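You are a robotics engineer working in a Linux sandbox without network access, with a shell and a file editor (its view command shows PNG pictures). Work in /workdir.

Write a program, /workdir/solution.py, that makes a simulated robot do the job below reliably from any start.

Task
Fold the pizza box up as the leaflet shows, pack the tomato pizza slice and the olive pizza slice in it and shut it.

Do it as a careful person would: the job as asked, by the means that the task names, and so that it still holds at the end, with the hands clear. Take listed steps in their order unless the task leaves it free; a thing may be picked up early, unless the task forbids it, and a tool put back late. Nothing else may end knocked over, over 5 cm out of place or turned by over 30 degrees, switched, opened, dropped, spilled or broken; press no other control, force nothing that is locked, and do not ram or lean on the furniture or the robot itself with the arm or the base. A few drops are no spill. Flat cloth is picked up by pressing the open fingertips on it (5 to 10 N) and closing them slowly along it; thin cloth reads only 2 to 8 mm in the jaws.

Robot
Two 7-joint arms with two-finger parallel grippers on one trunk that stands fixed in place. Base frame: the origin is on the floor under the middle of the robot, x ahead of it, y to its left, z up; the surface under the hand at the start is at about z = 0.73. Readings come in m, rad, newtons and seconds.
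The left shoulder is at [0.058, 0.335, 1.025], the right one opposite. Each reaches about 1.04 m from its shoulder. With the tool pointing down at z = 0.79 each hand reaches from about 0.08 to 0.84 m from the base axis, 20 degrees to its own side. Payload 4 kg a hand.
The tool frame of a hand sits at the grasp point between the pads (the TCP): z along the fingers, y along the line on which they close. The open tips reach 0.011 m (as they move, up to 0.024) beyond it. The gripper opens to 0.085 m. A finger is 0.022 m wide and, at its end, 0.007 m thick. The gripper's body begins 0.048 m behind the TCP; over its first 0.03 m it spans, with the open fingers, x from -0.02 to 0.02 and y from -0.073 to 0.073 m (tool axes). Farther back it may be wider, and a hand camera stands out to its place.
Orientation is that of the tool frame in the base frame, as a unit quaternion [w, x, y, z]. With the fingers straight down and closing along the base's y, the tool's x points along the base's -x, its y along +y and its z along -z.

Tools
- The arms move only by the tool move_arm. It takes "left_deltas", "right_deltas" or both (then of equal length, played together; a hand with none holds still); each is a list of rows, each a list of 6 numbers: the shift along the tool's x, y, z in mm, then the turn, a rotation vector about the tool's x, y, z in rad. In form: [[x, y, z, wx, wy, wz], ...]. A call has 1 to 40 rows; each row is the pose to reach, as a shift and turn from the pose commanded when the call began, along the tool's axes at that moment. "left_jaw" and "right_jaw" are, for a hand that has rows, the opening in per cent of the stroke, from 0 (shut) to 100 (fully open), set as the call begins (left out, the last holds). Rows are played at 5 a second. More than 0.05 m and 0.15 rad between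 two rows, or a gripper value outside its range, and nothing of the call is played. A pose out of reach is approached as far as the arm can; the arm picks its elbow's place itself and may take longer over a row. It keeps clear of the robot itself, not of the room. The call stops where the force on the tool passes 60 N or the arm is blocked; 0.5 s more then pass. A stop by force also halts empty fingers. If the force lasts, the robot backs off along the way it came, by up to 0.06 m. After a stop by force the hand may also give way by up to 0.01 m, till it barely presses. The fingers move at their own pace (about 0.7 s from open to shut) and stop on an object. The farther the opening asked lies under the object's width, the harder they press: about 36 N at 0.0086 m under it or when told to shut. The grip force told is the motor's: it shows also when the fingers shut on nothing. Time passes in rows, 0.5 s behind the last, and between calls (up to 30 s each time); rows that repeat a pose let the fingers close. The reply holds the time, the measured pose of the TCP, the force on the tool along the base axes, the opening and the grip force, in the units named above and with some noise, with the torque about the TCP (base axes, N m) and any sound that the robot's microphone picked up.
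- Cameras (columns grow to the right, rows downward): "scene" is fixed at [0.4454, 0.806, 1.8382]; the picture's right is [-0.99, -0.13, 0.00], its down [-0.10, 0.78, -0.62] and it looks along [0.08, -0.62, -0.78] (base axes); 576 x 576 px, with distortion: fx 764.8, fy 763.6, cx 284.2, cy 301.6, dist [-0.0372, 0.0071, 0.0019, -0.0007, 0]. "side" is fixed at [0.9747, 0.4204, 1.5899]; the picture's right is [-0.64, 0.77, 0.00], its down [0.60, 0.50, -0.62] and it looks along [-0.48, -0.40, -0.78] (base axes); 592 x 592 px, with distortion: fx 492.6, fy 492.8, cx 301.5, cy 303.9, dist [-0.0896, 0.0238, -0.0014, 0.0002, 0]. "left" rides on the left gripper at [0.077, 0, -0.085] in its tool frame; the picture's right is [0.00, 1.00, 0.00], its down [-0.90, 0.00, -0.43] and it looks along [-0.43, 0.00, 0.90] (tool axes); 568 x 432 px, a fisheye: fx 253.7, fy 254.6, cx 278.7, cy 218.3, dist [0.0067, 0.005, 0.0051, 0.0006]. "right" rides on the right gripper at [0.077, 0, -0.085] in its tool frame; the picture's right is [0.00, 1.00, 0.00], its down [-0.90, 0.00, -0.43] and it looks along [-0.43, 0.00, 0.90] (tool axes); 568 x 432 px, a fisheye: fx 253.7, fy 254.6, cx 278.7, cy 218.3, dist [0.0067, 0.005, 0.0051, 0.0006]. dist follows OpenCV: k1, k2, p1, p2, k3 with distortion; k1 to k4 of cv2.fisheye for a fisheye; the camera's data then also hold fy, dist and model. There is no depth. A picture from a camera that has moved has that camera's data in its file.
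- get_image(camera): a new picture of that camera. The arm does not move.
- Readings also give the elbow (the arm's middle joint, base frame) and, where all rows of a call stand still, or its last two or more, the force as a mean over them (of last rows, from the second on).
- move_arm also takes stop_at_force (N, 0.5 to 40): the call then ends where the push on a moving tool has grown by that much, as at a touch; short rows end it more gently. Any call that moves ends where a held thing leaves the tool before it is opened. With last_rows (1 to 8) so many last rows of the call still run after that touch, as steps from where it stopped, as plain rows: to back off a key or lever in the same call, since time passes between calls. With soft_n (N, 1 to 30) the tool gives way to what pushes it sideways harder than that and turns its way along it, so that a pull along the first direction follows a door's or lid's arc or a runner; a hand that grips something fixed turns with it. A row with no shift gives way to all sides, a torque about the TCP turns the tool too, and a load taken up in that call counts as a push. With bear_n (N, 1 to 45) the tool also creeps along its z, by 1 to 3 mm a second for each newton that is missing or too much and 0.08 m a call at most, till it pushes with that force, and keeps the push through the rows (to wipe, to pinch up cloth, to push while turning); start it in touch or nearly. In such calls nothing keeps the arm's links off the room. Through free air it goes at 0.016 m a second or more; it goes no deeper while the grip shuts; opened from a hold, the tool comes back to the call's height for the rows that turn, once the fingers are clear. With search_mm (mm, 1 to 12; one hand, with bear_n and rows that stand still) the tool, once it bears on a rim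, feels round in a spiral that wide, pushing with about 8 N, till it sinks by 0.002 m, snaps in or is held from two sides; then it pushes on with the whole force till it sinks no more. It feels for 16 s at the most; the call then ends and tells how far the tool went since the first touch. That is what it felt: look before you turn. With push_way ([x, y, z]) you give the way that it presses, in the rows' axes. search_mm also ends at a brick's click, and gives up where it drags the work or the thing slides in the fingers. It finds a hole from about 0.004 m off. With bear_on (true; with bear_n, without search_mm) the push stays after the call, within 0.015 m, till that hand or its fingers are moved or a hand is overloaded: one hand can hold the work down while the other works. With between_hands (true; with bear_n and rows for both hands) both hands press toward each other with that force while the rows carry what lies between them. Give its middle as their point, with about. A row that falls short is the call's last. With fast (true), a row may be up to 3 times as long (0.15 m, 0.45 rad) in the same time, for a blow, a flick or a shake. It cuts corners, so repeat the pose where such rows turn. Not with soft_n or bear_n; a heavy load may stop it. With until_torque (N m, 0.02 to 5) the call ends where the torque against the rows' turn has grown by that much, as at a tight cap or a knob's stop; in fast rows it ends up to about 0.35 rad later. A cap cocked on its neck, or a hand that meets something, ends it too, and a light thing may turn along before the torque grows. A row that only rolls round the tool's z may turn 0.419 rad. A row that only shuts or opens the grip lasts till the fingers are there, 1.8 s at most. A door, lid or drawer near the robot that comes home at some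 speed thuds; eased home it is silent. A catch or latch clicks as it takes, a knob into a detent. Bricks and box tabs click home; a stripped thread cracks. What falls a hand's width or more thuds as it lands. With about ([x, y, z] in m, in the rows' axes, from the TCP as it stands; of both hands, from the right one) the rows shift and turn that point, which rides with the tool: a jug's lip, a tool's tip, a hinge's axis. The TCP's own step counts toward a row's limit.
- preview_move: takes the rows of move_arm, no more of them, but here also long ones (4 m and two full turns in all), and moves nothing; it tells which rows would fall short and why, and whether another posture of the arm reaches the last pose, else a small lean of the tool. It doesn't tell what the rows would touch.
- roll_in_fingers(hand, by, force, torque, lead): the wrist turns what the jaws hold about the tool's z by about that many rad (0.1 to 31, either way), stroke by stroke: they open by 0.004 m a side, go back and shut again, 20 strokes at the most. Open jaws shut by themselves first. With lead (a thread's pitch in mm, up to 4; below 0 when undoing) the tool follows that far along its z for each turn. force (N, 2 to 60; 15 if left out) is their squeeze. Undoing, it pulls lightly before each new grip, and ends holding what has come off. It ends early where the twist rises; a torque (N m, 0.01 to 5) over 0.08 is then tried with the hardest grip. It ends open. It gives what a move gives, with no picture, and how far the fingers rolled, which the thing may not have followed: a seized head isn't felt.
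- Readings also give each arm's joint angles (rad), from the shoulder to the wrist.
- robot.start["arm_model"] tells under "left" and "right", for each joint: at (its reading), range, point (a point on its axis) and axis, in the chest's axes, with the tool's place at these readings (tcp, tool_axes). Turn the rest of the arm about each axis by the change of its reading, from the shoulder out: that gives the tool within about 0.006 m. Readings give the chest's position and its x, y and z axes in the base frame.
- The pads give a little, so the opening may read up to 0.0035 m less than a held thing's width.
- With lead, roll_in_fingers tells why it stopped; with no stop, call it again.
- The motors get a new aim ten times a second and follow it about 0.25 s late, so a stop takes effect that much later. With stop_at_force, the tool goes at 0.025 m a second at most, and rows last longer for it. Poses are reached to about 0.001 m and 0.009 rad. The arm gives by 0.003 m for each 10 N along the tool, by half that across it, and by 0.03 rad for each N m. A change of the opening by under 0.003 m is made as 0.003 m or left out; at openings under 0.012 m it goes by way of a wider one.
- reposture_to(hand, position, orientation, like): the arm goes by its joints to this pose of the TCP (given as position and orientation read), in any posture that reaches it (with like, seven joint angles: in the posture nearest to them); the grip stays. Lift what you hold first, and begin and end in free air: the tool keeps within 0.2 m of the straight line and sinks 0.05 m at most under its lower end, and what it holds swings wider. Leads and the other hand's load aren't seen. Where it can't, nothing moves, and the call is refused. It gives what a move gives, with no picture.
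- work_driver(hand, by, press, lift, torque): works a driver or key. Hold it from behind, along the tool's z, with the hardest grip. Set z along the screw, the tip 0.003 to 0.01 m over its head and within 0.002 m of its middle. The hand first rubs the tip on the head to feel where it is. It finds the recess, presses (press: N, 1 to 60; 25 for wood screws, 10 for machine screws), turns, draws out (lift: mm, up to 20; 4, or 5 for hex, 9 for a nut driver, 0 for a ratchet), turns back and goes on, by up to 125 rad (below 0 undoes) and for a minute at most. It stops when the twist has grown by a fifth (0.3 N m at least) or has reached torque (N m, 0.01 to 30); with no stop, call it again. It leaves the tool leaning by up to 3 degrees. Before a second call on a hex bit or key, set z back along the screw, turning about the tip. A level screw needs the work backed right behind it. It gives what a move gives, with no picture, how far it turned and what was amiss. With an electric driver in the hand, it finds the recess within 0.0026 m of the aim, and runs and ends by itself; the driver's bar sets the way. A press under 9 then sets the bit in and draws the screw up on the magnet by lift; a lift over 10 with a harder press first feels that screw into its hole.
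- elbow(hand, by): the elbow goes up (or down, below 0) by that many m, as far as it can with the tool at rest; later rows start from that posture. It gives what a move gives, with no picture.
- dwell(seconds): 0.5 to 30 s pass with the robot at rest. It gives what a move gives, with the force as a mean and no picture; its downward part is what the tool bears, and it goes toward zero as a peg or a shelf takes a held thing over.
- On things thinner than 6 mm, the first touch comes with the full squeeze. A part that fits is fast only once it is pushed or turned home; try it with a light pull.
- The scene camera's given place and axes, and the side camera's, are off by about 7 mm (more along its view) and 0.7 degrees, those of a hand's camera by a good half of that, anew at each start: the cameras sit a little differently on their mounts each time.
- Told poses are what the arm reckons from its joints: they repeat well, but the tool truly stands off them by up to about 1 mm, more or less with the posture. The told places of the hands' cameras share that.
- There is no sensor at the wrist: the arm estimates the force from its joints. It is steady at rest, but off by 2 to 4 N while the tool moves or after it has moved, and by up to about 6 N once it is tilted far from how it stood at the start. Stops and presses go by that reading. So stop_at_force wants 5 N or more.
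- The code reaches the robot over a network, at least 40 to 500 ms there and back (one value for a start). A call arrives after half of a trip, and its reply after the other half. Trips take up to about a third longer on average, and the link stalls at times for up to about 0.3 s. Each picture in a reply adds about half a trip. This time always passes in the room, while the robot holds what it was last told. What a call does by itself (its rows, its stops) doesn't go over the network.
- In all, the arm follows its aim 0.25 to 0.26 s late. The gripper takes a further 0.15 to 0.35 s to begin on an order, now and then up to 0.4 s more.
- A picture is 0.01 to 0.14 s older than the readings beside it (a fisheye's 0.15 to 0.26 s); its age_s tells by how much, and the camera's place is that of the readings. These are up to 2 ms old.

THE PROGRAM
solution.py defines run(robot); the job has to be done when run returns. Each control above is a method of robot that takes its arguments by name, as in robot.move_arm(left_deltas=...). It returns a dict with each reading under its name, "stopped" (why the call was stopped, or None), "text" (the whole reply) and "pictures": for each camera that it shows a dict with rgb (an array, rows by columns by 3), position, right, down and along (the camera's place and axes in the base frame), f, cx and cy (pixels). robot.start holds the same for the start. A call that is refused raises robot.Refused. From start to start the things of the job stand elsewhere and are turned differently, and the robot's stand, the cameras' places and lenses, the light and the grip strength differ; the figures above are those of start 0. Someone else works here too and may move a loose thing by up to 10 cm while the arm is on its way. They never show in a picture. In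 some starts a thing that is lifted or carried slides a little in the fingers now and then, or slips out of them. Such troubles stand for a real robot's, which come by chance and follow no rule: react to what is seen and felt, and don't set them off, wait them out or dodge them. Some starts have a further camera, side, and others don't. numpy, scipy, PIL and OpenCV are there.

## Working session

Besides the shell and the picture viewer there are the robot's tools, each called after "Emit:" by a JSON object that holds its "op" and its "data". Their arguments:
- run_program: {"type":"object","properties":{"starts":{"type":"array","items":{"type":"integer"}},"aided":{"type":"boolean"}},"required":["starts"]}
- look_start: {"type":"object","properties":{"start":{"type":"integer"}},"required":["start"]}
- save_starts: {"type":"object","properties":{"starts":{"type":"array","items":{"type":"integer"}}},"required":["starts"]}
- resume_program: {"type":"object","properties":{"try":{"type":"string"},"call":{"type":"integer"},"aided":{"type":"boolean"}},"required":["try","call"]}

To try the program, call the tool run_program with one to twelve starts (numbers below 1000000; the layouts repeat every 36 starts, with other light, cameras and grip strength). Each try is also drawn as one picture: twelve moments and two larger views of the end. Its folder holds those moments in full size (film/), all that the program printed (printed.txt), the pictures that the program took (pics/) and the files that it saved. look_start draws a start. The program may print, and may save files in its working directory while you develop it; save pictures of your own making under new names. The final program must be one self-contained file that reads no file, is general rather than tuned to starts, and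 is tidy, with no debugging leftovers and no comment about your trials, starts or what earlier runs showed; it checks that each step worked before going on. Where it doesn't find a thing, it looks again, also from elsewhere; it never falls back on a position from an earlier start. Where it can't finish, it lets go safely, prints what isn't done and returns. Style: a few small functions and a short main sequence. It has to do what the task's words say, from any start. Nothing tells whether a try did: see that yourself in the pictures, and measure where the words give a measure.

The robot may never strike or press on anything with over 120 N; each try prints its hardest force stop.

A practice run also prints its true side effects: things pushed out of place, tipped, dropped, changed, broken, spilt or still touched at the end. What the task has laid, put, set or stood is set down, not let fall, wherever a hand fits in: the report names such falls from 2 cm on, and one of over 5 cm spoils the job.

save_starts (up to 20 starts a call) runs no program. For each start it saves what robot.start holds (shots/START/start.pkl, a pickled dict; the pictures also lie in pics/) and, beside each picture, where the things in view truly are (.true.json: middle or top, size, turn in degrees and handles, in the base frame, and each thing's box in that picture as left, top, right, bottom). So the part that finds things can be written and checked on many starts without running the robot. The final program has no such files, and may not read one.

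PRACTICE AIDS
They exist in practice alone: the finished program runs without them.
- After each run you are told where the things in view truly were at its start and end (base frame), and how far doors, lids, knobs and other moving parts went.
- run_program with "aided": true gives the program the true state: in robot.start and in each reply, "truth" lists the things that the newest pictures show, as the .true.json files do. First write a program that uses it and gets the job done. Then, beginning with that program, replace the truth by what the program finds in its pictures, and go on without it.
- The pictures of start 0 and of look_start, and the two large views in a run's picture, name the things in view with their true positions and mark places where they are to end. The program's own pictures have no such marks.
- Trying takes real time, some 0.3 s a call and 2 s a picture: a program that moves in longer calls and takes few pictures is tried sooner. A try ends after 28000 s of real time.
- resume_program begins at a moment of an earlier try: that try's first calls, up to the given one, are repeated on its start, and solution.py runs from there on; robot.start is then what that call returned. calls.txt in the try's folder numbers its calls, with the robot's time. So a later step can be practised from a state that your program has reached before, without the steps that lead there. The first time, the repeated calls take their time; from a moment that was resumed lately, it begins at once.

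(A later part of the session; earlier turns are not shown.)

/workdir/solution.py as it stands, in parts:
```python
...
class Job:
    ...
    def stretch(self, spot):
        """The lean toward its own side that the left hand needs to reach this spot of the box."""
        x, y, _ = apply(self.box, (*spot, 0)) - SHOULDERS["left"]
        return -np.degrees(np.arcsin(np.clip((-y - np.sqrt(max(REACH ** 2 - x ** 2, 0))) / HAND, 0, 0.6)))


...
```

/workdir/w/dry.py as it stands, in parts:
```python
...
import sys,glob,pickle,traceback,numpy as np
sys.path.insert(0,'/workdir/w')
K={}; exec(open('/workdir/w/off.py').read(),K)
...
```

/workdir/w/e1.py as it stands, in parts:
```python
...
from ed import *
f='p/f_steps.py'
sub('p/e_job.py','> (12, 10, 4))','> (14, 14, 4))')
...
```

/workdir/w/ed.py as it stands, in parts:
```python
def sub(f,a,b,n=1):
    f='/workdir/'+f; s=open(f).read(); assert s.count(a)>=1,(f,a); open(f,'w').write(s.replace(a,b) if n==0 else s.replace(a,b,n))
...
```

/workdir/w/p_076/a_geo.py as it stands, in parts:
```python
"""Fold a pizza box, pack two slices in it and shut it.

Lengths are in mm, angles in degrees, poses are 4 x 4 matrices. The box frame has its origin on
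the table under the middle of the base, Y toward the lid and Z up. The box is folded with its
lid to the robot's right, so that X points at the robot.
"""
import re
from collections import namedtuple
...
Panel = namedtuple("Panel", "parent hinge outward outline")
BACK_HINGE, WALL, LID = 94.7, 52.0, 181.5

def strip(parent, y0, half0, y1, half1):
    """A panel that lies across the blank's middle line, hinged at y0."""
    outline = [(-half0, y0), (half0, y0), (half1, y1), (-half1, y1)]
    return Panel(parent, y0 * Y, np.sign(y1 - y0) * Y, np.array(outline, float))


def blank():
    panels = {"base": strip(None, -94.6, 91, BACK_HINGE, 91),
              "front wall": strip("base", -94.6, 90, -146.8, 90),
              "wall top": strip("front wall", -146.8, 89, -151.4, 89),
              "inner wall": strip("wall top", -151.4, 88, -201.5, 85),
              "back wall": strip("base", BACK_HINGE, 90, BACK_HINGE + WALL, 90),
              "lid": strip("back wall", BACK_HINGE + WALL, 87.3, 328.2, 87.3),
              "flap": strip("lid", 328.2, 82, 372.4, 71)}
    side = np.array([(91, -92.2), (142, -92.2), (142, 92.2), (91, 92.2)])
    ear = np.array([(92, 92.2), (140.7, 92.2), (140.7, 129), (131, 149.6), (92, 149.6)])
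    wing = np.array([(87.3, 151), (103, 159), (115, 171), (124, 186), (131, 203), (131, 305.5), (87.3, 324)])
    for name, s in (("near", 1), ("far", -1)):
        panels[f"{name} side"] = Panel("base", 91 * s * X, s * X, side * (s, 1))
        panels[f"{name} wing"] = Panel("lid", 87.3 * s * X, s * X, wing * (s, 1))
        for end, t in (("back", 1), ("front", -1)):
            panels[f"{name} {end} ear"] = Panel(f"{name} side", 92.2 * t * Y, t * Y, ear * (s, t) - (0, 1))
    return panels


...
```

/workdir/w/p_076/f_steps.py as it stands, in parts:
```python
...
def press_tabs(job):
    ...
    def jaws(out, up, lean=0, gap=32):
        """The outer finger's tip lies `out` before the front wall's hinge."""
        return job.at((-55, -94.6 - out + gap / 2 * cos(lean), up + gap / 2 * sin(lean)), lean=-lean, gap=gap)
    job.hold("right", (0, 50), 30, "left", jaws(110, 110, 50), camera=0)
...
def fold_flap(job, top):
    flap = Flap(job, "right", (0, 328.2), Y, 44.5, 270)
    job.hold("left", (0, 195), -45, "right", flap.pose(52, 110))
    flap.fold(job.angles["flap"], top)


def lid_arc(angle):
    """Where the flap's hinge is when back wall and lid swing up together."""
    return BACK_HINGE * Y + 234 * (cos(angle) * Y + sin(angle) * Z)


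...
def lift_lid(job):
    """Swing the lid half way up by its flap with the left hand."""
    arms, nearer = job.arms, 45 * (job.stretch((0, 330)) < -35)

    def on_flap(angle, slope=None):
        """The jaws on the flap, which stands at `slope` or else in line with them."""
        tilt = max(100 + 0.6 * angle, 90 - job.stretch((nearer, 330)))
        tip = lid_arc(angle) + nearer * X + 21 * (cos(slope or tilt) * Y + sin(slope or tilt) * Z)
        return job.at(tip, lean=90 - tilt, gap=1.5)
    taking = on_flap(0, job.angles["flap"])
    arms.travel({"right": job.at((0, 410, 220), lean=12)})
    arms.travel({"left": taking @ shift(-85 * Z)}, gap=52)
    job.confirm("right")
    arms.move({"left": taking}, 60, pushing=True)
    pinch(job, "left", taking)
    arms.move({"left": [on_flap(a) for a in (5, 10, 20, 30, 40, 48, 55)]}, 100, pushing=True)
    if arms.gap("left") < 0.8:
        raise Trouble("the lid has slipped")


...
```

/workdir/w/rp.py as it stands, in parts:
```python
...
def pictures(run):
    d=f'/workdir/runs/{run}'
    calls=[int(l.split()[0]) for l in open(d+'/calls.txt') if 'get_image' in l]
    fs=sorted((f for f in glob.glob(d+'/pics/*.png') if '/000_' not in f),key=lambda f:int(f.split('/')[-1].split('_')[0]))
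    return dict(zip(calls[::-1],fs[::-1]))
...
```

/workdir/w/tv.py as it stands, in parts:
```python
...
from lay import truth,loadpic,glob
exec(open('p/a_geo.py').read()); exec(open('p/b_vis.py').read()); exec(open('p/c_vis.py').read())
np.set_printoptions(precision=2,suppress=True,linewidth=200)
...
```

```bash
cd /workdir; grep -n 'WALL\b\|328.2\|94\.6\|234' p/*.py | cut -c1-170; python3 - <<'EOF'
import sys; sys.path.insert(0,'/workdir/w')
from ed import *
a='p/a_geo.py'; f='p/f_steps.py'
sub(a,'BACK_HINGE, WALL, LID = 94.7, 52.0, 181.5','FRONT_HINGE, BACK_HINGE, LID_HINGE, FLAP_HINGE = -94.6, 94.7, 146.7, 328.2  # along Y')
sub(a,'BACK_HINGE + WALL','LID_HINGE',0)
sub(a,'strip(None, -94.6,','strip(None, FRONT_HINGE,')
sub(a,'strip("base", -94.6,','strip("base", FRONT_HINGE,')
sub(a,'87.3, 328.2, 87.3','87.3, FLAP_HINGE, 87.3')
sub(a,'strip("lid", 328.2,','strip("lid", FLAP_HINGE,')
sub(f,'(0, 328.2)','(0, FLAP_HINGE)')
sub(f,'(-55, -94.6 - out','(-55, FRONT_HINGE - out')
sub(f,'BACK_HINGE * Y + 234 * (','BACK_HINGE * Y + (FLAP_HINGE - BACK_HINGE) * (')
sub(f,'job.stretch((0, 330))','job.stretch((0, FLAP_HINGE))')
sub(f,'job.stretch((nearer, 330))','job.stretch((nearer, FLAP_HINGE))')
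sub(a,'''"""Fold a pizza box, pack two slices in it and shut it.

''','''"""Fold a pizza box, pack two slices in it and shut it.

The hands' cameras find the blank by fitting its outline, folded as far as it has got, to their
pictures. One hand holds the card down while the other folds a panel. After each step the hinges'
angles are measured the same way, and the step is done again if it has not worked.

''')
EOF
python3 w/mk.py final; awk 'length>120' solution.py; timeout 500 python3 w/dry.py q 13 6 2>&1 | tail -3 | cut -c1-200; sed -n '/^def on_flap\|^def lift_lid/,/^def back_lid/p' p/f_steps.py | head -12
```

```text
p/a_geo.py:77:BACK_HINGE, WALL, LID = 94.7, 52.0, 181.5
p/a_geo.py:87:    panels = {"base": strip(None, -94.6, 91, BACK_HINGE, 91),
p/a_geo.py:88:              "front wall": strip("base", -94.6, 90, -146.8, 90),
p/a_geo.py:91:              "back wall": strip("base", BACK_HINGE, 90, BACK_HINGE + WALL, 90),
p/a_geo.py:92:              "lid": strip("back wall", BACK_HINGE + WALL, 87.3, 328.2, 87.3),
p/a_geo.py:93:              "flap": strip("lid", 328.2, 82, 372.4, 71)}
p/f_steps.py:223:        return job.at((-55, -94.6 - out + gap / 2 * cos(lean), up + gap / 2 * sin(lean)), lean=-lean, gap=gap)
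p/f_steps.py:254:    flap = Flap(job, "right", (0, 328.2), Y, 44.5, 270)
p/f_steps.py:261:    return BACK_HINGE * Y + 234 * (cos(angle) * Y + sin(angle) * Z)
layout 13 calls 241 t 563 edge 226 board 148 [341. -10. 180.]
layout 6 calls 241 t 562 edge 326 board -31 [ 441. -166.  180.]
def lift_lid(job):
    """Swing the lid half way up by its flap with the left hand."""
    arms, nearer = job.arms, 45 * (job.stretch((0, FLAP_HINGE)) < -35)

    def on_flap(angle, slope=None):
        """The jaws on the flap, which stands at `slope` or else in line with them."""
        tilt = max(100 + 0.6 * angle, 90 - job.stretch((nearer, FLAP_HINGE)))
        tip = lid_arc(angle) + nearer * X + 21 * (cos(slope or tilt) * Y + sin(slope or tilt) * Z)
        return job.at(tip, lean=90 - tilt, gap=1.5)
    taking = on_flap(0, job.angles["flap"])
    arms.travel({"right": job.at((0, 410, 220), lean=12)})
    arms.travel({"left": taking @ shift(-85 * Z)}, gap=52)
```

Emit:
{"op": "run_program", "data": {"starts": [366,372,378,381,365,379,388,384,394,387,382,363]}}

```text
start 366: the program ran to its end; ended at 900 s after 384 calls; force stops 0; side effects: none; picture: runs/077_start366/film.png
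truly, at the start (base frame, m): pizza box middle [0.46, -0.281, 0.731], turned -173.0 degrees; tomato pizza slice middle [0.608, 0.043, 0.75], turned -154.0 degrees; pizza box inside top [0.461, -0.282, 0.732], turned -173.0 degrees; olive pizza slice middle [0.568, 0.119, 0.75], turned -149.0 degrees; pizza box back wall middle [0.476, -0.401, 0.731], turned to -0.0 degrees (shut 90.0, open 0.0); pizza box right side middle [0.344, -0.296, 0.731], turned to -0.0 degrees (shut 90.0, open 0.0); pizza box left side middle [0.576, -0.266, 0.731], turned to 0.0 degrees (shut 90.0, open 0.0); pizza box right back ear middle [0.36, -0.415, 0.731], turned to 0.0 degrees (shut 90.0, open 0.0); pizza box front wall middle [0.445, -0.161, 0.731], turned to -0.0 degrees (shut 90.0, open 0.0); pizza box left back ear middle [0.592, -0.385, 0.731], turned to 0.0 degrees (shut 90.0, open 0.0); pizza box wall top middle [0.441, -0.133, 0.731], turned to -0.0 degrees (shut 90.0, open 0.0); pizza box right front ear middle [0.329, -0.176, 0.731], turned to -0.0 degrees (shut 90.0, open 0.0); serving board middle [0.588, 0.081, 0.736], turned 118.0 degrees; pizza box left front ear middle [0.561, -0.146, 0.731], turned to -0.0 degrees (shut 90.0, open 0.0); pizza box inner wall middle [0.438, -0.106, 0.731], turned to -0.0 degrees (shut 90.0, open 0.0); pizza box lid middle [0.491, -0.517, 0.731], turned to 0.0 degrees (shut 90.0, open 0.0)
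truly, at the end (base frame, m): pizza box middle [0.442, -0.169, 0.731], turned 180.0 degrees; tomato pizza slice middle [0.445, -0.214, 0.74], turned -179.0 degrees; pizza box inside top [0.442, -0.171, 0.732], turned 180.0 degrees; olive pizza slice middle [0.446, -0.143, 0.74], turned -180.0 degrees; pizza box wall top middle [0.443, -0.077, 0.783], turned to 95.4 degrees (shut 90.0, open 0.0); pizza box lid middle [0.442, -0.175, 0.782], turned to 92.6 degrees (shut 90.0, open 0.0); pizza box lid flap middle [0.443, -0.083, 0.76], turned to 87.2 degrees (shut 90.0, open 0.0); pizza box front wall middle [0.443, -0.075, 0.757], turned to 89.5 degrees (shut 90.0, open 0.0); pizza box inner wall middle [0.443, -0.08, 0.757], turned to 83.8 degrees (shut 90.0, open 0.0); pizza box right front ear middle [0.381, -0.077, 0.757], turned to 89.6 degrees (shut 90.0, open 0.0); pizza box left front ear middle [0.504, -0.077, 0.757], turned to 89.6 degrees (shut 90.0, open 0.0); pizza box right lid wing middle [0.356, -0.171, 0.761], turned to 92.7 degrees (shut 90.0, open 0.0); pizza box back wall middle [0.442, -0.265, 0.757], turned to 87.8 degrees (shut 90.0, open 0.0); pizza box right side middle [0.351, -0.169, 0.757], turned to 89.8 degrees (shut 90.0, open 0.0); pizza box right back ear middle [0.379, -0.261, 0.757], turned to 90.6 degrees (shut 90.0, open 0.0); pizza box left lid wing middle [0.528, -0.172, 0.761], turned to 94.7 degrees (shut 90.0, open 0.0)
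truly, parts that move: pizza box back wall turns from 90 (shut) to 0 (open) degrees: -0 at the start, -3.6 to 90.5 on the way, 87.8 at the end; pizza box right side turns from 90 (shut) to 0 (open) degrees: -0 at the start, -0 to 148.5 on the way, 89.8 at the end; pizza box left side turns from 90 (shut) to 0 (open) degrees: 0 at the start, 0 to 149.8 on the way, 89.9 at the end; pizza box right back ear turns from 90 (shut) to 0 (open) degrees: 0 at the start, -26.4 to 160.9 on the way, 90.6 at the end; pizza box front wall turns from 90 (shut) to 0 (open) degrees: -0 at the start, -0.1 to 90.5 on the way, 89.5 at the end; pizza box left back ear turns from 90 (shut) to 0 (open) degrees: 0 at the start, -27.7 to 157.5 on the way, 90.5 at the end; pizza box wall top turns from 90 (shut) to 0 (open) degrees: -0 at the start, -0.1 to 99.7 on the way, 95.4 at the end; pizza box right front ear turns from 90 (shut) to 0 (open) degrees: -0 at the start, -26.4 to 159.9 on the way, 89.6 at the end

start 372: the program ran to its end; ended at 814 s after 372 calls; force stops 0; side effects: none; picture: runs/077_start372/film.png
truly, at the start (base frame, m): pizza box middle [0.569, -0.233, 0.731], turned -162.0 degrees; tomato pizza slice middle [0.539, 0.169, 0.75], turned 36.0 degrees; pizza box inside top [0.57, -0.234, 0.732], turned -162.0 degrees; olive pizza slice middle [0.592, 0.101, 0.75], turned 41.0 degrees; serving board middle [0.566, 0.135, 0.736], turned -52.0 degrees; pizza box right back ear middle [0.495, -0.383, 0.731], turned to 0.0 degrees (shut 90.0, open 0.0); pizza box back wall middle [0.607, -0.347, 0.731], turned to -0.0 degrees (shut 90.0, open 0.0); pizza box right side middle [0.458, -0.269, 0.731], turned to 0.0 degrees (shut 90.0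, open 0.0); pizza box right lid wing middle [0.541, -0.496, 0.731], turned to 0.0 degrees (shut 90.0, open 0.0); pizza box inner wall middle [0.514, -0.064, 0.731], turned to -0.0 degrees (shut 90.0, open 0.0); pizza box lid middle [0.643, -0.459, 0.731], turned to 0.0 degrees (shut 90.0, open 0.0); pizza box wall top middle [0.523, -0.091, 0.731], turned to -0.0 degrees (shut 90.0, open 0.0); pizza box left front ear middle [0.643, -0.081, 0.731], turned to -0.0 degrees (shut 90.0, open 0.0); pizza box front wall middle [0.532, -0.118, 0.731], turned to -0.0 degrees (shut 90.0, open 0.0); pizza box left back ear middle [0.717, -0.311, 0.731], turned to 0.0 degrees (shut 90.0, open 0.0); pizza box right front ear middle [0.421, -0.153, 0.731], turned to -0.0 degrees (shut 90.0, open 0.0)
truly, at the end (base frame, m): pizza box middle [0.438, -0.118, 0.731], turned 180.0 degrees; tomato pizza slice middle [0.44, -0.178, 0.74], turned 177.0 degrees; pizza box inside top [0.438, -0.119, 0.732], turned 180.0 degrees; olive pizza slice middle [0.442, -0.096, 0.74], turned 180.0 degrees; pizza box wall top middle [0.439, -0.025, 0.783], turned to 93.5 degrees (shut 90.0, open 0.0); pizza box lid middle [0.438, -0.123, 0.784], turned to 91.4 degrees (shut 90.0, open 0.0); pizza box lid flap middle [0.439, -0.031, 0.763], turned to 88.3 degrees (shut 90.0, open 0.0); pizza box front wall middle [0.439, -0.023, 0.757], turned to 89.5 degrees (shut 90.0, open 0.0); pizza box inner wall middle [0.439, -0.028, 0.757], turned to 85.7 degrees (shut 90.0, open 0.0); pizza box right front ear middle [0.377, -0.025, 0.757], turned to 89.6 degrees (shut 90.0, open 0.0); pizza box left front ear middle [0.5, -0.025, 0.757], turned to 89.6 degrees (shut 90.0, open 0.0); pizza box right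 lid wing middle [0.352, -0.119, 0.763], turned to 92.8 degrees (shut 90.0, open 0.0); pizza box back wall middle [0.438, -0.213, 0.757], turned to 87.8 degrees (shut 90.0, open 0.0); pizza box right side middle [0.347, -0.117, 0.757], turned to 89.9 degrees (shut 90.0, open 0.0); pizza box right back ear middle [0.375, -0.209, 0.757], turned to 91.8 degrees (shut 90.0, open 0.0); pizza box left lid wing middle [0.525, -0.119, 0.763], turned to 93.0 degrees (shut 90.0, open 0.0)
truly, parts that move: pizza box right back ear turns from 90 (shut) to 0 (open) degrees: 0 at the start, -27.7 to 157.8 on the way, 91.8 at the end; pizza box back wall turns from 90 (shut) to 0 (open) degrees: -0 at the start, -2.8 to 90.5 on the way, 87.8 at the end; pizza box right side turns from 90 (shut) to 0 (open) degrees: 0 at the start, 0 to 149.5 on the way, 89.9 at the end; pizza box right lid wing turns from 90 (shut) to 0 (open) degrees: 0 at the start, -0.1 to 156.3 on the way, 92.8 at the end; pizza box inner wall turns from 90 (shut) to 0 (open) degrees: -0 at the start, -0.8 to 105.9 on the way, 85.7 at the end; pizza box lid turns from 90 (shut) to 0 (open) degrees: 0 at the start, -3.1 to 91.4 on the way, 91.4 at the end; pizza box wall top turns from 90 (shut) to 0 (open) degrees: -0 at the start, -0.1 to 100.6 on the way, 93.5 at the end; pizza box left front ear turns from 90 (shut) to 0 (open) degrees: -0 at the start, -27.7 to 155.5 on the way, 89.6 at the end

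start 378: the program ran to its end; ended at 801 s after 374 calls; force stops 0; side effects: none; picture: runs/077_start378/film.png
truly, at the start (base frame, m): pizza box middle [0.484, -0.226, 0.731], turned 178.0 degrees; tomato pizza slice middle [0.546, 0.114, 0.75], turned 120.0 degrees; pizza box inside top [0.484, -0.227, 0.732], turned 178.0 degrees; olive pizza slice middle [0.619, 0.159, 0.75], turned 125.0 degrees; pizza box back wall middle [0.48, -0.346, 0.731], turned to -0.0 degrees (shut 90.0, open 0.0); pizza box left back ear middle [0.597, -0.35, 0.731], turned to 0.0 degrees (shut 90.0, open 0.0); pizza box left side middle [0.601, -0.23, 0.731], turned to 0.0 degrees (shut 90.0, open 0.0); serving board middle [0.583, 0.136, 0.736], turned 32.0 degrees; pizza box lid middle [0.476, -0.463, 0.731], turned to 0.0 degrees (shut 90.0, open 0.0); pizza box left lid wing middle [0.585, -0.471, 0.731], turned to 0.0 degrees (shut 90.0, open 0.0); pizza box right back ear middle [0.363, -0.342, 0.731], turned to 0.0 degrees (shut 90.0, open 0.0); pizza box right side middle [0.367, -0.222, 0.731], turned to 0.0 degrees (shut 90.0, open 0.0); pizza box leaflet middle [0.823, -0.245, 0.863], turned -95.0 degrees; pizza box right lid wing middle [0.368, -0.464, 0.731], turned to 0.0 degrees (shut 90.0, open 0.0); pizza box front wall middle [0.488, -0.105, 0.731], turned to -0.0 degrees (shut 90.0, open 0.0); pizza box left front ear middle [0.605, -0.108, 0.731], turned to -0.0 degrees (shut 90.0, open 0.0)
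truly, at the end (base frame, m): pizza box middle [0.448, -0.11, 0.731], turned 179.0 degrees; tomato pizza slice middle [0.451, -0.162, 0.74], turned -180.0 degrees; pizza box inside top [0.448, -0.111, 0.732], turned 179.0 degrees; olive pizza slice middle [0.453, -0.089, 0.74], turned 176.0 degrees; pizza box wall top middle [0.449, -0.017, 0.783], turned to 93.7 degrees (shut 90.0, open 0.0); pizza box lid middle [0.448, -0.116, 0.783], turned to 92.1 degrees (shut 90.0, open 0.0); pizza box lid flap middle [0.449, -0.024, 0.762], turned to 87.8 degrees (shut 90.0, open 0.0); pizza box front wall middle [0.449, -0.015, 0.757], turned to 89.5 degrees (shut 90.0, open 0.0); pizza box inner wall middle [0.449, -0.02, 0.757], turned to 85.5 degrees (shut 90.0, open 0.0); pizza box right front ear middle [0.387, -0.017, 0.757], turned to 89.6 degrees (shut 90.0, open 0.0); pizza box left front ear middle [0.511, -0.019, 0.757], turned to 89.6 degrees (shut 90.0, open 0.0); pizza box right lid wing middle [0.362, -0.11, 0.763], turned to 93.6 degrees (shut 90.0, open 0.0); pizza box right side middle [0.357, -0.109, 0.757], turned to 89.8 degrees (shut 90.0, open 0.0); pizza box back wall middle [0.446, -0.206, 0.757], turned to 87.7 degrees (shut 90.0, open 0.0); pizza box right back ear middle [0.383, -0.201, 0.757], turned to 89.8 degrees (shut 90.0, open 0.0); pizza box left lid wing middle [0.534, -0.113, 0.763], turned to 93.9 degrees (shut 90.0, open 0.0)
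truly, parts that move: pizza box back wall turns from 90 (shut) to 0 (open) degrees: -0 at the start, -3 to 90.5 on the way, 87.7 at the end; pizza box left back ear turns from 90 (shut) to 0 (open) degrees: 0 at the start, -24.6 to 158.3 on the way, 89.7 at the end; pizza box left side turns from 90 (shut) to 0 (open) degrees: 0 at the start, 0 to 147.9 on the way, 89.7 at the end; pizza box lid turns from 90 (shut) to 0 (open) degrees: 0 at the start, -0.4 to 92.1 on the way, 92.1 at the end; pizza box left lid wing turns from 90 (shut) to 0 (open) degrees: 0 at the start, 0 to 157.4 on the way, 93.9 at the end; pizza box right back ear turns from 90 (shut) to 0 (open) degrees: 0 at the start, -27.7 to 158.7 on the way, 89.8 at the end; pizza box right side turns from 90 (shut) to 0 (open) degrees: 0 at the start, 0 to 150.1 on the way, 89.8 at the end; pizza box right lid wing turns from 90 (shut) to 0 (open) degrees: 0 at the start, 0 to 157.3 on the way, 93.6 at the end

start 381: the program ran to its end; ended at 702 s after 344 calls; force stops 0; side effects: none; picture: runs/077_start381/film.png
truly, at the start (base frame, m): pizza box middle [0.476, -0.28, 0.731], turned 179.0 degrees; tomato pizza slice middle [0.6, 0.172, 0.75], turned -17.0 degrees; pizza box inside top [0.476, -0.281, 0.732], turned 179.0 degrees; olive pizza slice middle [0.578, 0.088, 0.75], turned -12.0 degrees; serving board middle [0.589, 0.13, 0.736], turned -105.0 degrees; pizza box right side middle [0.359, -0.279, 0.731], turned to 0.0 degrees (shut 90.0, open 0.0); pizza box back wall middle [0.474, -0.401, 0.731], turned to -0.0 degrees (shut 90.0, open 0.0); bottle pump middle [0.651, 0.42, 0.796], turned 0.0 degrees; pizza box left side middle [0.593, -0.281,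 0.731], turned to 0.0 degrees (shut 90.0, open 0.0); pizza box front wall middle [0.477, -0.159, 0.731], turned to -0.0 degrees (shut 90.0, open 0.0); pizza box right back ear middle [0.358, -0.399, 0.731], turned to 0.0 degrees (shut 90.0, open 0.0); pizza box inner wall middle [0.478, -0.103, 0.731], turned to -0.0 degrees (shut 90.0, open 0.0); pizza box wall top middle [0.478, -0.131, 0.731], turned to -0.0 degrees (shut 90.0, open 0.0); pizza box right front ear middle [0.361, -0.157, 0.731], turned to -0.0 degrees (shut 90.0, open 0.0); pizza box left back ear middle [0.591, -0.401, 0.731], turned to 0.0 degrees (shut 90.0, open 0.0); pizza box left front ear middle [0.594, -0.16, 0.731], turned to -0.0 degrees (shut 90.0, open 0.0)
truly, at the end (base frame, m): pizza box middle [0.441, -0.107, 0.731], turned 179.0 degrees; tomato pizza slice middle [0.441, -0.159, 0.74], turned -1.0 degrees; pizza box inside top [0.441, -0.108, 0.732], turned 179.0 degrees; olive pizza slice middle [0.443, -0.077, 0.74], turned -2.0 degrees; pizza box wall top middle [0.442, -0.015, 0.783], turned to 93.1 degrees (shut 90.0, open 0.0); pizza box lid middle [0.441, -0.113, 0.783], turned to 92.0 degrees (shut 90.0, open 0.0); pizza box lid flap middle [0.442, -0.021, 0.762], turned to 87.8 degrees (shut 90.0, open 0.0); pizza box front wall middle [0.442, -0.012, 0.757], turned to 89.5 degrees (shut 90.0, open 0.0); pizza box inner wall middle [0.442, -0.017, 0.757], turned to 86.1 degrees (shut 90.0, open 0.0); pizza box right front ear middle [0.38, -0.014, 0.757], turned to 89.6 degrees (shut 90.0, open 0.0); pizza box left front ear middle [0.504, -0.016, 0.757], turned to 89.6 degrees (shut 90.0, open 0.0); pizza box right lid wing middle [0.354, -0.108, 0.763], turned to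 93.2 degrees (shut 90.0, open 0.0); pizza box back wall middle [0.439, -0.203, 0.757], turned to 87.8 degrees (shut 90.0, open 0.0); pizza box right side middle [0.35, -0.106, 0.757], turned to 89.7 degrees (shut 90.0, open 0.0); pizza box right back ear middle [0.376, -0.198, 0.757], turned to 90.5 degrees (shut 90.0, open 0.0); pizza box left lid wing middle [0.527, -0.11, 0.762], turned to 93.0 degrees (shut 90.0, open 0.0)
truly, parts that move: pizza box right side turns from 90 (shut) to 0 (open) degrees: 0 at the start, 0 to 149.3 on the way, 89.7 at the end; pizza box back wall turns from 90 (shut) to 0 (open) degrees: -0 at the start, -3.7 to 90.5 on the way, 87.8 at the end; pizza box left side turns from 90 (shut) to 0 (open) degrees: 0 at the start, 0 to 149.1 on the way, 89.7 at the end; pizza box front wall turns from 90 (shut) to 0 (open) degrees: -0 at the start, -0.1 to 90.6 on the way, 89.5 at the end; pizza box right back ear turns from 90 (shut) to 0 (open) degrees: 0 at the start, -27.7 to 159.7 on the way, 90.5 at the end; pizza box inner wall turns from 90 (shut) to 0 (open) degrees: -0 at the start, -0 to 105.7 on the way, 86.1 at the end; pizza box wall top turns from 90 (shut) to 0 (open) degrees: -0 at the start, -0 to 100.8 on the way, 93.1 at the end; pizza box right front ear turns from 90 (shut) to 0 (open) degrees: -0 at the start, -27.7 to 172 on the way, 89.6 at the end

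start 365: the program ran to its end; ended at 752 s after 350 calls; force stops 0; side effects: none; picture: runs/077_start365/film.png
truly, at the start (base frame, m): pizza box middle [0.574, -0.226, 0.731], turned 163.0 degrees; tomato pizza slice middle [0.512, 0.16, 0.75], turned -77.0 degrees; pizza box inside top [0.574, -0.227, 0.732], turned 163.0 degrees; olive pizza slice middle [0.429, 0.137, 0.75], turned -72.0 degrees; serving board middle [0.471, 0.149, 0.736], turned -165.0 degrees; pizza box right front ear middle [0.498, -0.076, 0.731], turned to -0.0 degrees (shut 90.0, open 0.0); pizza box inner wall middle [0.626, -0.057, 0.731], turned to -0.0 degrees (shut 90.0, open 0.0); pizza box right back ear middle [0.427, -0.307, 0.731], turned to 0.0 degrees (shut 90.0, open 0.0); pizza box right side middle [0.462, -0.192, 0.731], turned to 0.0 degrees (shut 90.0, open 0.0); pizza box back wall middle [0.539, -0.341, 0.731], turned to -0.0 degrees (shut 90.0, open 0.0); pizza box wall top middle [0.618, -0.083, 0.731], turned to -0.0 degrees (shut 90.0, open 0.0); pizza box front wall middle [0.609, -0.111, 0.731], turned to -0.0 degrees (shut 90.0, open 0.0); pizza box right lid wing middle [0.4, -0.425, 0.731], turned to 0.0 degrees (shut 90.0, open 0.0); pizza box lid middle [0.504, -0.453, 0.731], turned to 0.0 degrees (shut 90.0, open 0.0); pizza box left back ear middle [0.651, -0.375, 0.731], turned to 0.0 degrees (shut 90.0, open 0.0); pizza box left side middle [0.686, -0.26, 0.731], turned to 0.0 degrees (shut 90.0, open 0.0)
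truly, at the end (base frame, m): pizza box middle [0.443, -0.087, 0.731], turned 179.0 degrees; tomato pizza slice middle [0.445, -0.141, 0.74], turned -4.0 degrees; pizza box inside top [0.443, -0.088, 0.732], turned 179.0 degrees; olive pizza slice middle [0.446, -0.061, 0.74], turned -1.0 degrees; pizza box wall top middle [0.444, 0.005, 0.783], turned to 94.2 degrees (shut 90.0, open 0.0); pizza box lid middle [0.443, -0.093, 0.781], turned to 93.2 degrees (shut 90.0, open 0.0); pizza box lid flap middle [0.444, -0.001, 0.758], turned to 86.6 degrees (shut 90.0, open 0.0); pizza box front wall middle [0.444, 0.008, 0.757], turned to 89.5 degrees (shut 90.0, open 0.0); pizza box right front ear middle [0.383, 0.006, 0.757], turned to 89.6 degrees (shut 90.0, open 0.0); pizza box inner wall middle [0.444, 0.002, 0.757], turned to 85.0 degrees (shut 90.0, open 0.0); pizza box left front ear middle [0.506, 0.004, 0.757], turned to 89.6 degrees (shut 90.0, open 0.0); pizza box right lid wing middle [0.356, -0.088, 0.76], turned to 92.3 degrees (shut 90.0, open 0.0); pizza box back wall middle [0.442, -0.183, 0.757], turned to 87.8 degrees (shut 90.0, open 0.0); pizza box right back ear middle [0.378, -0.179, 0.757], turned to 89.5 degrees (shut 90.0, open 0.0); pizza box right side middle [0.352, -0.086, 0.757], turned to 90.0 degrees (shut 90.0, open 0.0); pizza box left back ear middle [0.505, -0.181, 0.757], turned to 89.5 degrees (shut 90.0, open 0.0)
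truly, parts that move: pizza box right front ear turns from 90 (shut) to 0 (open) degrees: -0 at the start, -27.7 to 166.4 on the way, 89.6 at the end; pizza box inner wall turns from 90 (shut) to 0 (open) degrees: -0 at the start, -0 to 105.6 on the way, 85 at the end; pizza box right back ear turns from 90 (shut) to 0 (open) degrees: 0 at the start, -27.7 to 157.7 on the way, 89.5 at the end; pizza box right side turns from 90 (shut) to 0 (open) degrees: 0 at the start, 0 to 149.4 on the way, 90 at the end; pizza box back wall turns from 90 (shut) to 0 (open) degrees: -0 at the start, -2.7 to 90.5 on the way, 87.8 at the end; pizza box wall top turns from 90 (shut) to 0 (open) degrees: -0 at the start, -0 to 102.9 on the way, 94.2 at the end; pizza box front wall turns from 90 (shut) to 0 (open) degrees: -0 at the start, -0.1 to 90.6 on the way, 89.5 at the end; pizza box right lid wing turns from 90 (shut) to 0 (open) degrees: 0 at the start, 0 to 155.8 on the way, 92.3 at the end

start 379: the program ran to its end; ended at 737 s after 376 calls; force stops 0; side effects: none; picture: runs/077_start379/film.png
truly, at the start (base frame, m): pizza box middle [0.417, -0.125, 0.731], turned 165.0 degrees; tomato pizza slice middle [0.478, 0.149, 0.751], turned -53.0 degrees; pizza box inside top [0.417, -0.126, 0.732], turned 165.0 degrees; olive pizza slice middle [0.412, 0.095, 0.752], turned -48.0 degrees; serving board middle [0.445, 0.122, 0.737], turned -141.0 degrees; pizza box leaflet middle [0.692, -0.134, 0.863], turned -86.0 degrees; pizza box left side middle [0.53, -0.156, 0.731], turned to -0.0 degrees (shut 90.0, open 0.0); pizza box inner wall middle [0.463, 0.046, 0.731], turned to 0.0 degrees (shut 90.0, open 0.0); pizza box left back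 ear middle [0.498, -0.271, 0.731], turned to 0.0 degrees (shut 90.0, open 0.0); pizza box wall top middle [0.456, 0.019, 0.731], turned to 0.0 degrees (shut 90.0, open 0.0); pizza box front wall middle [0.449, -0.009, 0.731], turned to -0.1 degrees (shut 90.0, open 0.0); pizza box left front ear middle [0.561, -0.038, 0.731], turned to -0.0 degrees (shut 90.0, open 0.0); pizza box back wall middle [0.386, -0.242, 0.731], turned to 0.0 degrees (shut 90.0, open 0.0); pizza box right front ear middle [0.336, 0.023, 0.731], turned to -0.0 degrees (shut 90.0, open 0.0); bottle pump middle [0.501, 0.47, 0.796], turned 0.0 degrees; pizza box left lid wing middle [0.459, -0.387, 0.731], turned to -0.0 degrees (shut 90.0, open 0.0)
truly, at the end (base frame, m): pizza box middle [0.313, -0.129, 0.731], turned 179.0 degrees; tomato pizza slice middle [0.315, -0.181, 0.74], turned -1.0 degrees; pizza box inside top [0.313, -0.13, 0.732], turned 179.0 degrees; olive pizza slice middle [0.315, -0.111, 0.74], turned -2.0 degrees; pizza box wall top middle [0.314, -0.036, 0.783], turned to 94.9 degrees (shut 90.0, open 0.0); pizza box lid middle [0.313, -0.134, 0.781], turned to 93.4 degrees (shut 90.0, open 0.0); pizza box right front ear middle [0.252, -0.036, 0.757], turned to 89.6 degrees (shut 90.0, open 0.0); pizza box front wall middle [0.314, -0.034, 0.757], turned to 89.5 degrees (shut 90.0, open 0.0); pizza box lid flap middle [0.314, -0.042, 0.757], turned to 86.5 degrees (shut 90.0, open 0.0); pizza box inner wall middle [0.314, -0.039, 0.757], turned to 84.3 degrees (shut 90.0, open 0.0); pizza box left front ear middle [0.376, -0.037, 0.757], turned to 89.6 degrees (shut 90.0, open 0.0); pizza box right lid wing middle [0.226, -0.13, 0.76], turned to 92.2 degrees (shut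 90.0, open 0.0); pizza box back wall middle [0.312, -0.224, 0.757], turned to 87.8 degrees (shut 90.0, open 0.0); pizza box right back ear middle [0.249, -0.22, 0.757], turned to 89.9 degrees (shut 90.0, open 0.0); pizza box right side middle [0.222, -0.128, 0.757], turned to 89.7 degrees (shut 90.0, open 0.0); pizza box left back ear middle [0.375, -0.222, 0.757], turned to 89.7 degrees (shut 90.0, open 0.0)
truly, parts that move: pizza box left side turns from 90 (shut) to 0 (open) degrees: -0 at the start, -0 to 149.8 on the way, 89.8 at the end; pizza box inner wall turns from 90 (shut) to 0 (open) degrees: 0 at the start, 0 to 104.6 on the way, 84.3 at the end; pizza box left back ear turns from 90 (shut) to 0 (open) degrees: 0 at the start, -27.7 to 156.3 on the way, 89.7 at the end; pizza box wall top turns from 90 (shut) to 0 (open) degrees: 0 at the start, 0 to 102.6 on the way, 94.9 at the end; pizza box front wall turns from 90 (shut) to 0 (open) degrees: -0.1 at the start, -0.1 to 90.5 on the way, 89.5 at the end; pizza box left front ear turns from 90 (shut) to 0 (open) degrees: -0 at the start, -27.7 to 158.5 on the way, 89.6 at the end; pizza box back wall turns from 90 (shut) to 0 (open) degrees: 0 at the start, -3.1 to 90.5 on the way, 87.8 at the end; pizza box right front ear turns from 90 (shut) to 0 (open) degrees: -0 at the start, -26.1 to 167.2 on the way, 89.6 at the end

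start 388: the program ran to its end; ended at 866 s after 372 calls; force stops 0; side effects: none; picture: runs/077_start388/film.png
truly, at the start (base frame, m): pizza box middle [0.401, -0.299, 0.731], turned -173.0 degrees; tomato pizza slice middle [0.401, 0.097, 0.75], turned 55.0 degrees; pizza box inside top [0.401, -0.3, 0.732], turned -173.0 degrees; olive pizza slice middle [0.473, 0.05, 0.75], turned 60.0 degrees; serving board middle [0.437, 0.073, 0.736], turned -33.0 degrees; pizza box left side middle [0.517, -0.284, 0.731], turned to 0.0 degrees (shut 90.0, open 0.0); pizza box left back ear middle [0.532, -0.403, 0.731], turned to 0.0 degrees (shut 90.0, open 0.0); pizza box back wall middle [0.416, -0.418, 0.731], turned to -0.0 degrees (shut 90.0, open 0.0); pizza box leaflet middle [0.724, -0.328, 0.863], turned -103.0 degrees; pizza box left front ear middle [0.501, -0.163, 0.731], turned to -0.0 degrees (shut 90.0, open 0.0); pizza box front wall middle [0.385, -0.179, 0.731], turned to -0.0 degrees (shut 90.0, open 0.0); pizza box right side middle [0.285, -0.314, 0.731], turned to 0.0 degrees (shut 90.0, open 0.0); pizza box left lid wing middle [0.539, -0.524, 0.731], turned to 0.0 degrees (shut 90.0, open 0.0); pizza box right back ear middle [0.3, -0.433, 0.731], turned to 0.0 degrees (shut 90.0, open 0.0); pizza box lid middle [0.431, -0.534, 0.731], turned to 0.0 degrees (shut 90.0, open 0.0); pizza box wall top middle [0.382, -0.151, 0.731], turned to -0.0 degrees (shut 90.0, open 0.0)
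truly, at the end (base frame, m): pizza box middle [0.344, -0.177, 0.731], turned 180.0 degrees; tomato pizza slice middle [0.346, -0.211, 0.74], turned 177.0 degrees; pizza box inside top [0.344, -0.178, 0.732], turned 180.0 degrees; olive pizza slice middle [0.345, -0.136, 0.74], turned -178.0 degrees; pizza box wall top middle [0.344, -0.085, 0.783], turned to 94.1 degrees (shut 90.0, open 0.0); pizza box lid middle [0.344, -0.183, 0.78], turned to 94.1 degrees (shut 90.0, open 0.0); pizza box front wall middle [0.344, -0.082, 0.757], turned to 89.5 degrees (shut 90.0, open 0.0); pizza box inner wall middle [0.344, -0.088, 0.757], turned to 85.1 degrees (shut 90.0, open 0.0); pizza box right front ear middle [0.283, -0.084, 0.757], turned to 89.6 degrees (shut 90.0, open 0.0); pizza box lid flap middle [0.344, -0.091, 0.755], turned to 85.8 degrees (shut 90.0, open 0.0); pizza box left front ear middle [0.406, -0.085, 0.757], turned to 89.6 degrees (shut 90.0, open 0.0); pizza box back wall middle [0.343, -0.273, 0.757], turned to 87.8 degrees (shut 90.0, open 0.0); pizza box right lid wing middle [0.257, -0.179, 0.759], turned to 91.6 degrees (shut 90.0, open 0.0); pizza box right back ear middle [0.28, -0.269, 0.757], turned to 89.6 degrees (shut 90.0, open 0.0); pizza box right side middle [0.253, -0.177, 0.757], turned to 89.8 degrees (shut 90.0, open 0.0); pizza box left back ear middle [0.406, -0.27, 0.757], turned to 89.5 degrees (shut 90.0, open 0.0)
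truly, parts that move: pizza box left side turns from 90 (shut) to 0 (open) degrees: 0 at the start, 0 to 149.5 on the way, 89.8 at the end; pizza box left back ear turns from 90 (shut) to 0 (open) degrees: 0 at the start, -27.7 to 158.3 on the way, 89.5 at the end; pizza box back wall turns from 90 (shut) to 0 (open) degrees: -0 at the start, -2.2 to 90.5 on the way, 87.8 at the end; pizza box left front ear turns from 90 (shut) to 0 (open) degrees: -0 at the start, -27.7 to 156.2 on the way, 89.6 at the end; pizza box front wall turns from 90 (shut) to 0 (open) degrees: -0 at the start, -0.1 to 90.5 on the way, 89.5 at the end; pizza box right side turns from 90 (shut) to 0 (open) degrees: 0 at the start, 0 to 148.1 on the way, 89.8 at the end; pizza box left lid wing turns from 90 (shut) to 0 (open) degrees: 0 at the start, 0 to 157.1 on the way, 93.7 at the end; pizza box right back ear turns from 90 (shut) to 0 (open) degrees: 0 at the start, -25.2 to 157.1 on the way, 89.6 at the end

start 384: the program ran to its end; ended at 818 s after 350 calls; force stops 0; side effects: none; picture: runs/077_start384/film.png
truly, at the start (base frame, m): pizza box middle [0.458, -0.316, 0.731], turned -165.0 degrees; tomato pizza slice middle [0.474, 0.057, 0.75], turned 110.0 degrees; pizza box inside top [0.458, -0.317, 0.732], turned -165.0 degrees; olive pizza slice middle [0.554, 0.089, 0.75], turned 115.0 degrees; bottle pump middle [0.551, 0.42, 0.796], turned 0.0 degrees; pizza box back wall middle [0.489, -0.433, 0.731], turned to -0.0 degrees (shut 90.0, open 0.0); pizza box left back ear middle [0.601, -0.402, 0.731], turned to 0.0 degrees (shut 90.0, open 0.0); pizza box lid middle [0.519, -0.546, 0.731], turned to 0.0 degrees (shut 90.0, open 0.0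); pizza box left lid wing middle [0.625, -0.521, 0.731], turned to 0.0 degrees (shut 90.0, open 0.0); pizza box right back ear middle [0.376, -0.462, 0.731], turned to 0.0 degrees (shut 90.0, open 0.0); pizza box left side middle [0.571, -0.286, 0.731], turned to 0.0 degrees (shut 90.0, open 0.0); pizza box right lid wing middle [0.416, -0.577, 0.731], turned to 0.0 degrees (shut 90.0, open 0.0); palm brush middle [0.63, 0.425, 0.774], turned 90.0 degrees; small wooden board middle [0.635, 0.495, 0.771], turned -90.0 degrees; pizza box right side middle [0.344, -0.346, 0.731], turned to 0.0 degrees (shut 90.0, open 0.0); pizza box lid flap middle [0.548, -0.655, 0.731], turned to 0.0 degrees (shut 90.0, open 0.0)
truly, at the end (base frame, m): pizza box middle [0.344, -0.172, 0.731], turned 180.0 degrees; tomato pizza slice middle [0.343, -0.231, 0.74], turned 179.0 degrees; pizza box inside top [0.344, -0.173, 0.732], turned 180.0 degrees; olive pizza slice middle [0.344, -0.157, 0.74], turned -178.0 degrees; pizza box wall top middle [0.344, -0.079, 0.783], turned to 93.9 degrees (shut 90.0, open 0.0); pizza box lid middle [0.344, -0.177, 0.781], turned to 93.3 degrees (shut 90.0, open 0.0); pizza box lid flap middle [0.344, -0.085, 0.757], turned to 86.6 degrees (shut 90.0, open 0.0); pizza box front wall middle [0.344, -0.077, 0.757], turned to 89.5 degrees (shut 90.0, open 0.0); pizza box inner wall middle [0.344, -0.082, 0.757], turned to 85.3 degrees (shut 90.0, open 0.0); pizza box right front ear middle [0.282, -0.079, 0.757], turned to 89.6 degrees (shut 90.0, open 0.0); pizza box left front ear middle [0.406, -0.079, 0.757], turned to 89.6 degrees (shut 90.0, open 0.0); pizza box back wall middle [0.343, -0.267, 0.757], turned to 87.8 degrees (shut 90.0,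 open 0.0); pizza box right lid wing middle [0.257, -0.173, 0.76], turned to 92.1 degrees (shut 90.0, open 0.0); pizza box right back ear middle [0.28, -0.264, 0.757], turned to 89.6 degrees (shut 90.0, open 0.0); pizza box right side middle [0.253, -0.171, 0.757], turned to 90.0 degrees (shut 90.0, open 0.0); pizza box left back ear middle [0.407, -0.264, 0.757], turned to 89.5 degrees (shut 90.0, open 0.0)
truly, parts that move: pizza box back wall turns from 90 (shut) to 0 (open) degrees: -0 at the start, -2.6 to 90.5 on the way, 87.8 at the end; pizza box left back ear turns from 90 (shut) to 0 (open) degrees: 0 at the start, -27.7 to 157.6 on the way, 89.5 at the end; pizza box lid turns from 90 (shut) to 0 (open) degrees: 0 at the start, -0.4 to 93.3 on the way, 93.3 at the end; pizza box left lid wing turns from 90 (shut) to 0 (open) degrees: 0 at the start, 0 to 158.1 on the way, 94.4 at the end; pizza box right back ear turns from 90 (shut) to 0 (open) degrees: 0 at the start, -27.7 to 158.4 on the way, 89.6 at the end; pizza box left side turns from 90 (shut) to 0 (open) degrees: 0 at the start, 0 to 149.2 on the way, 89.8 at the end; pizza box right lid wing turns from 90 (shut) to 0 (open) degrees: 0 at the start, 0 to 155 on the way, 92.1 at the end; pizza box right side turns from 90 (shut) to 0 (open) degrees: 0 at the start, 0 to 149.3 on the way, 90 at the end

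start 394: the program ran to its end; ended at 808 s after 352 calls; force stops 0; side effects: none; picture: runs/077_start394/film.png
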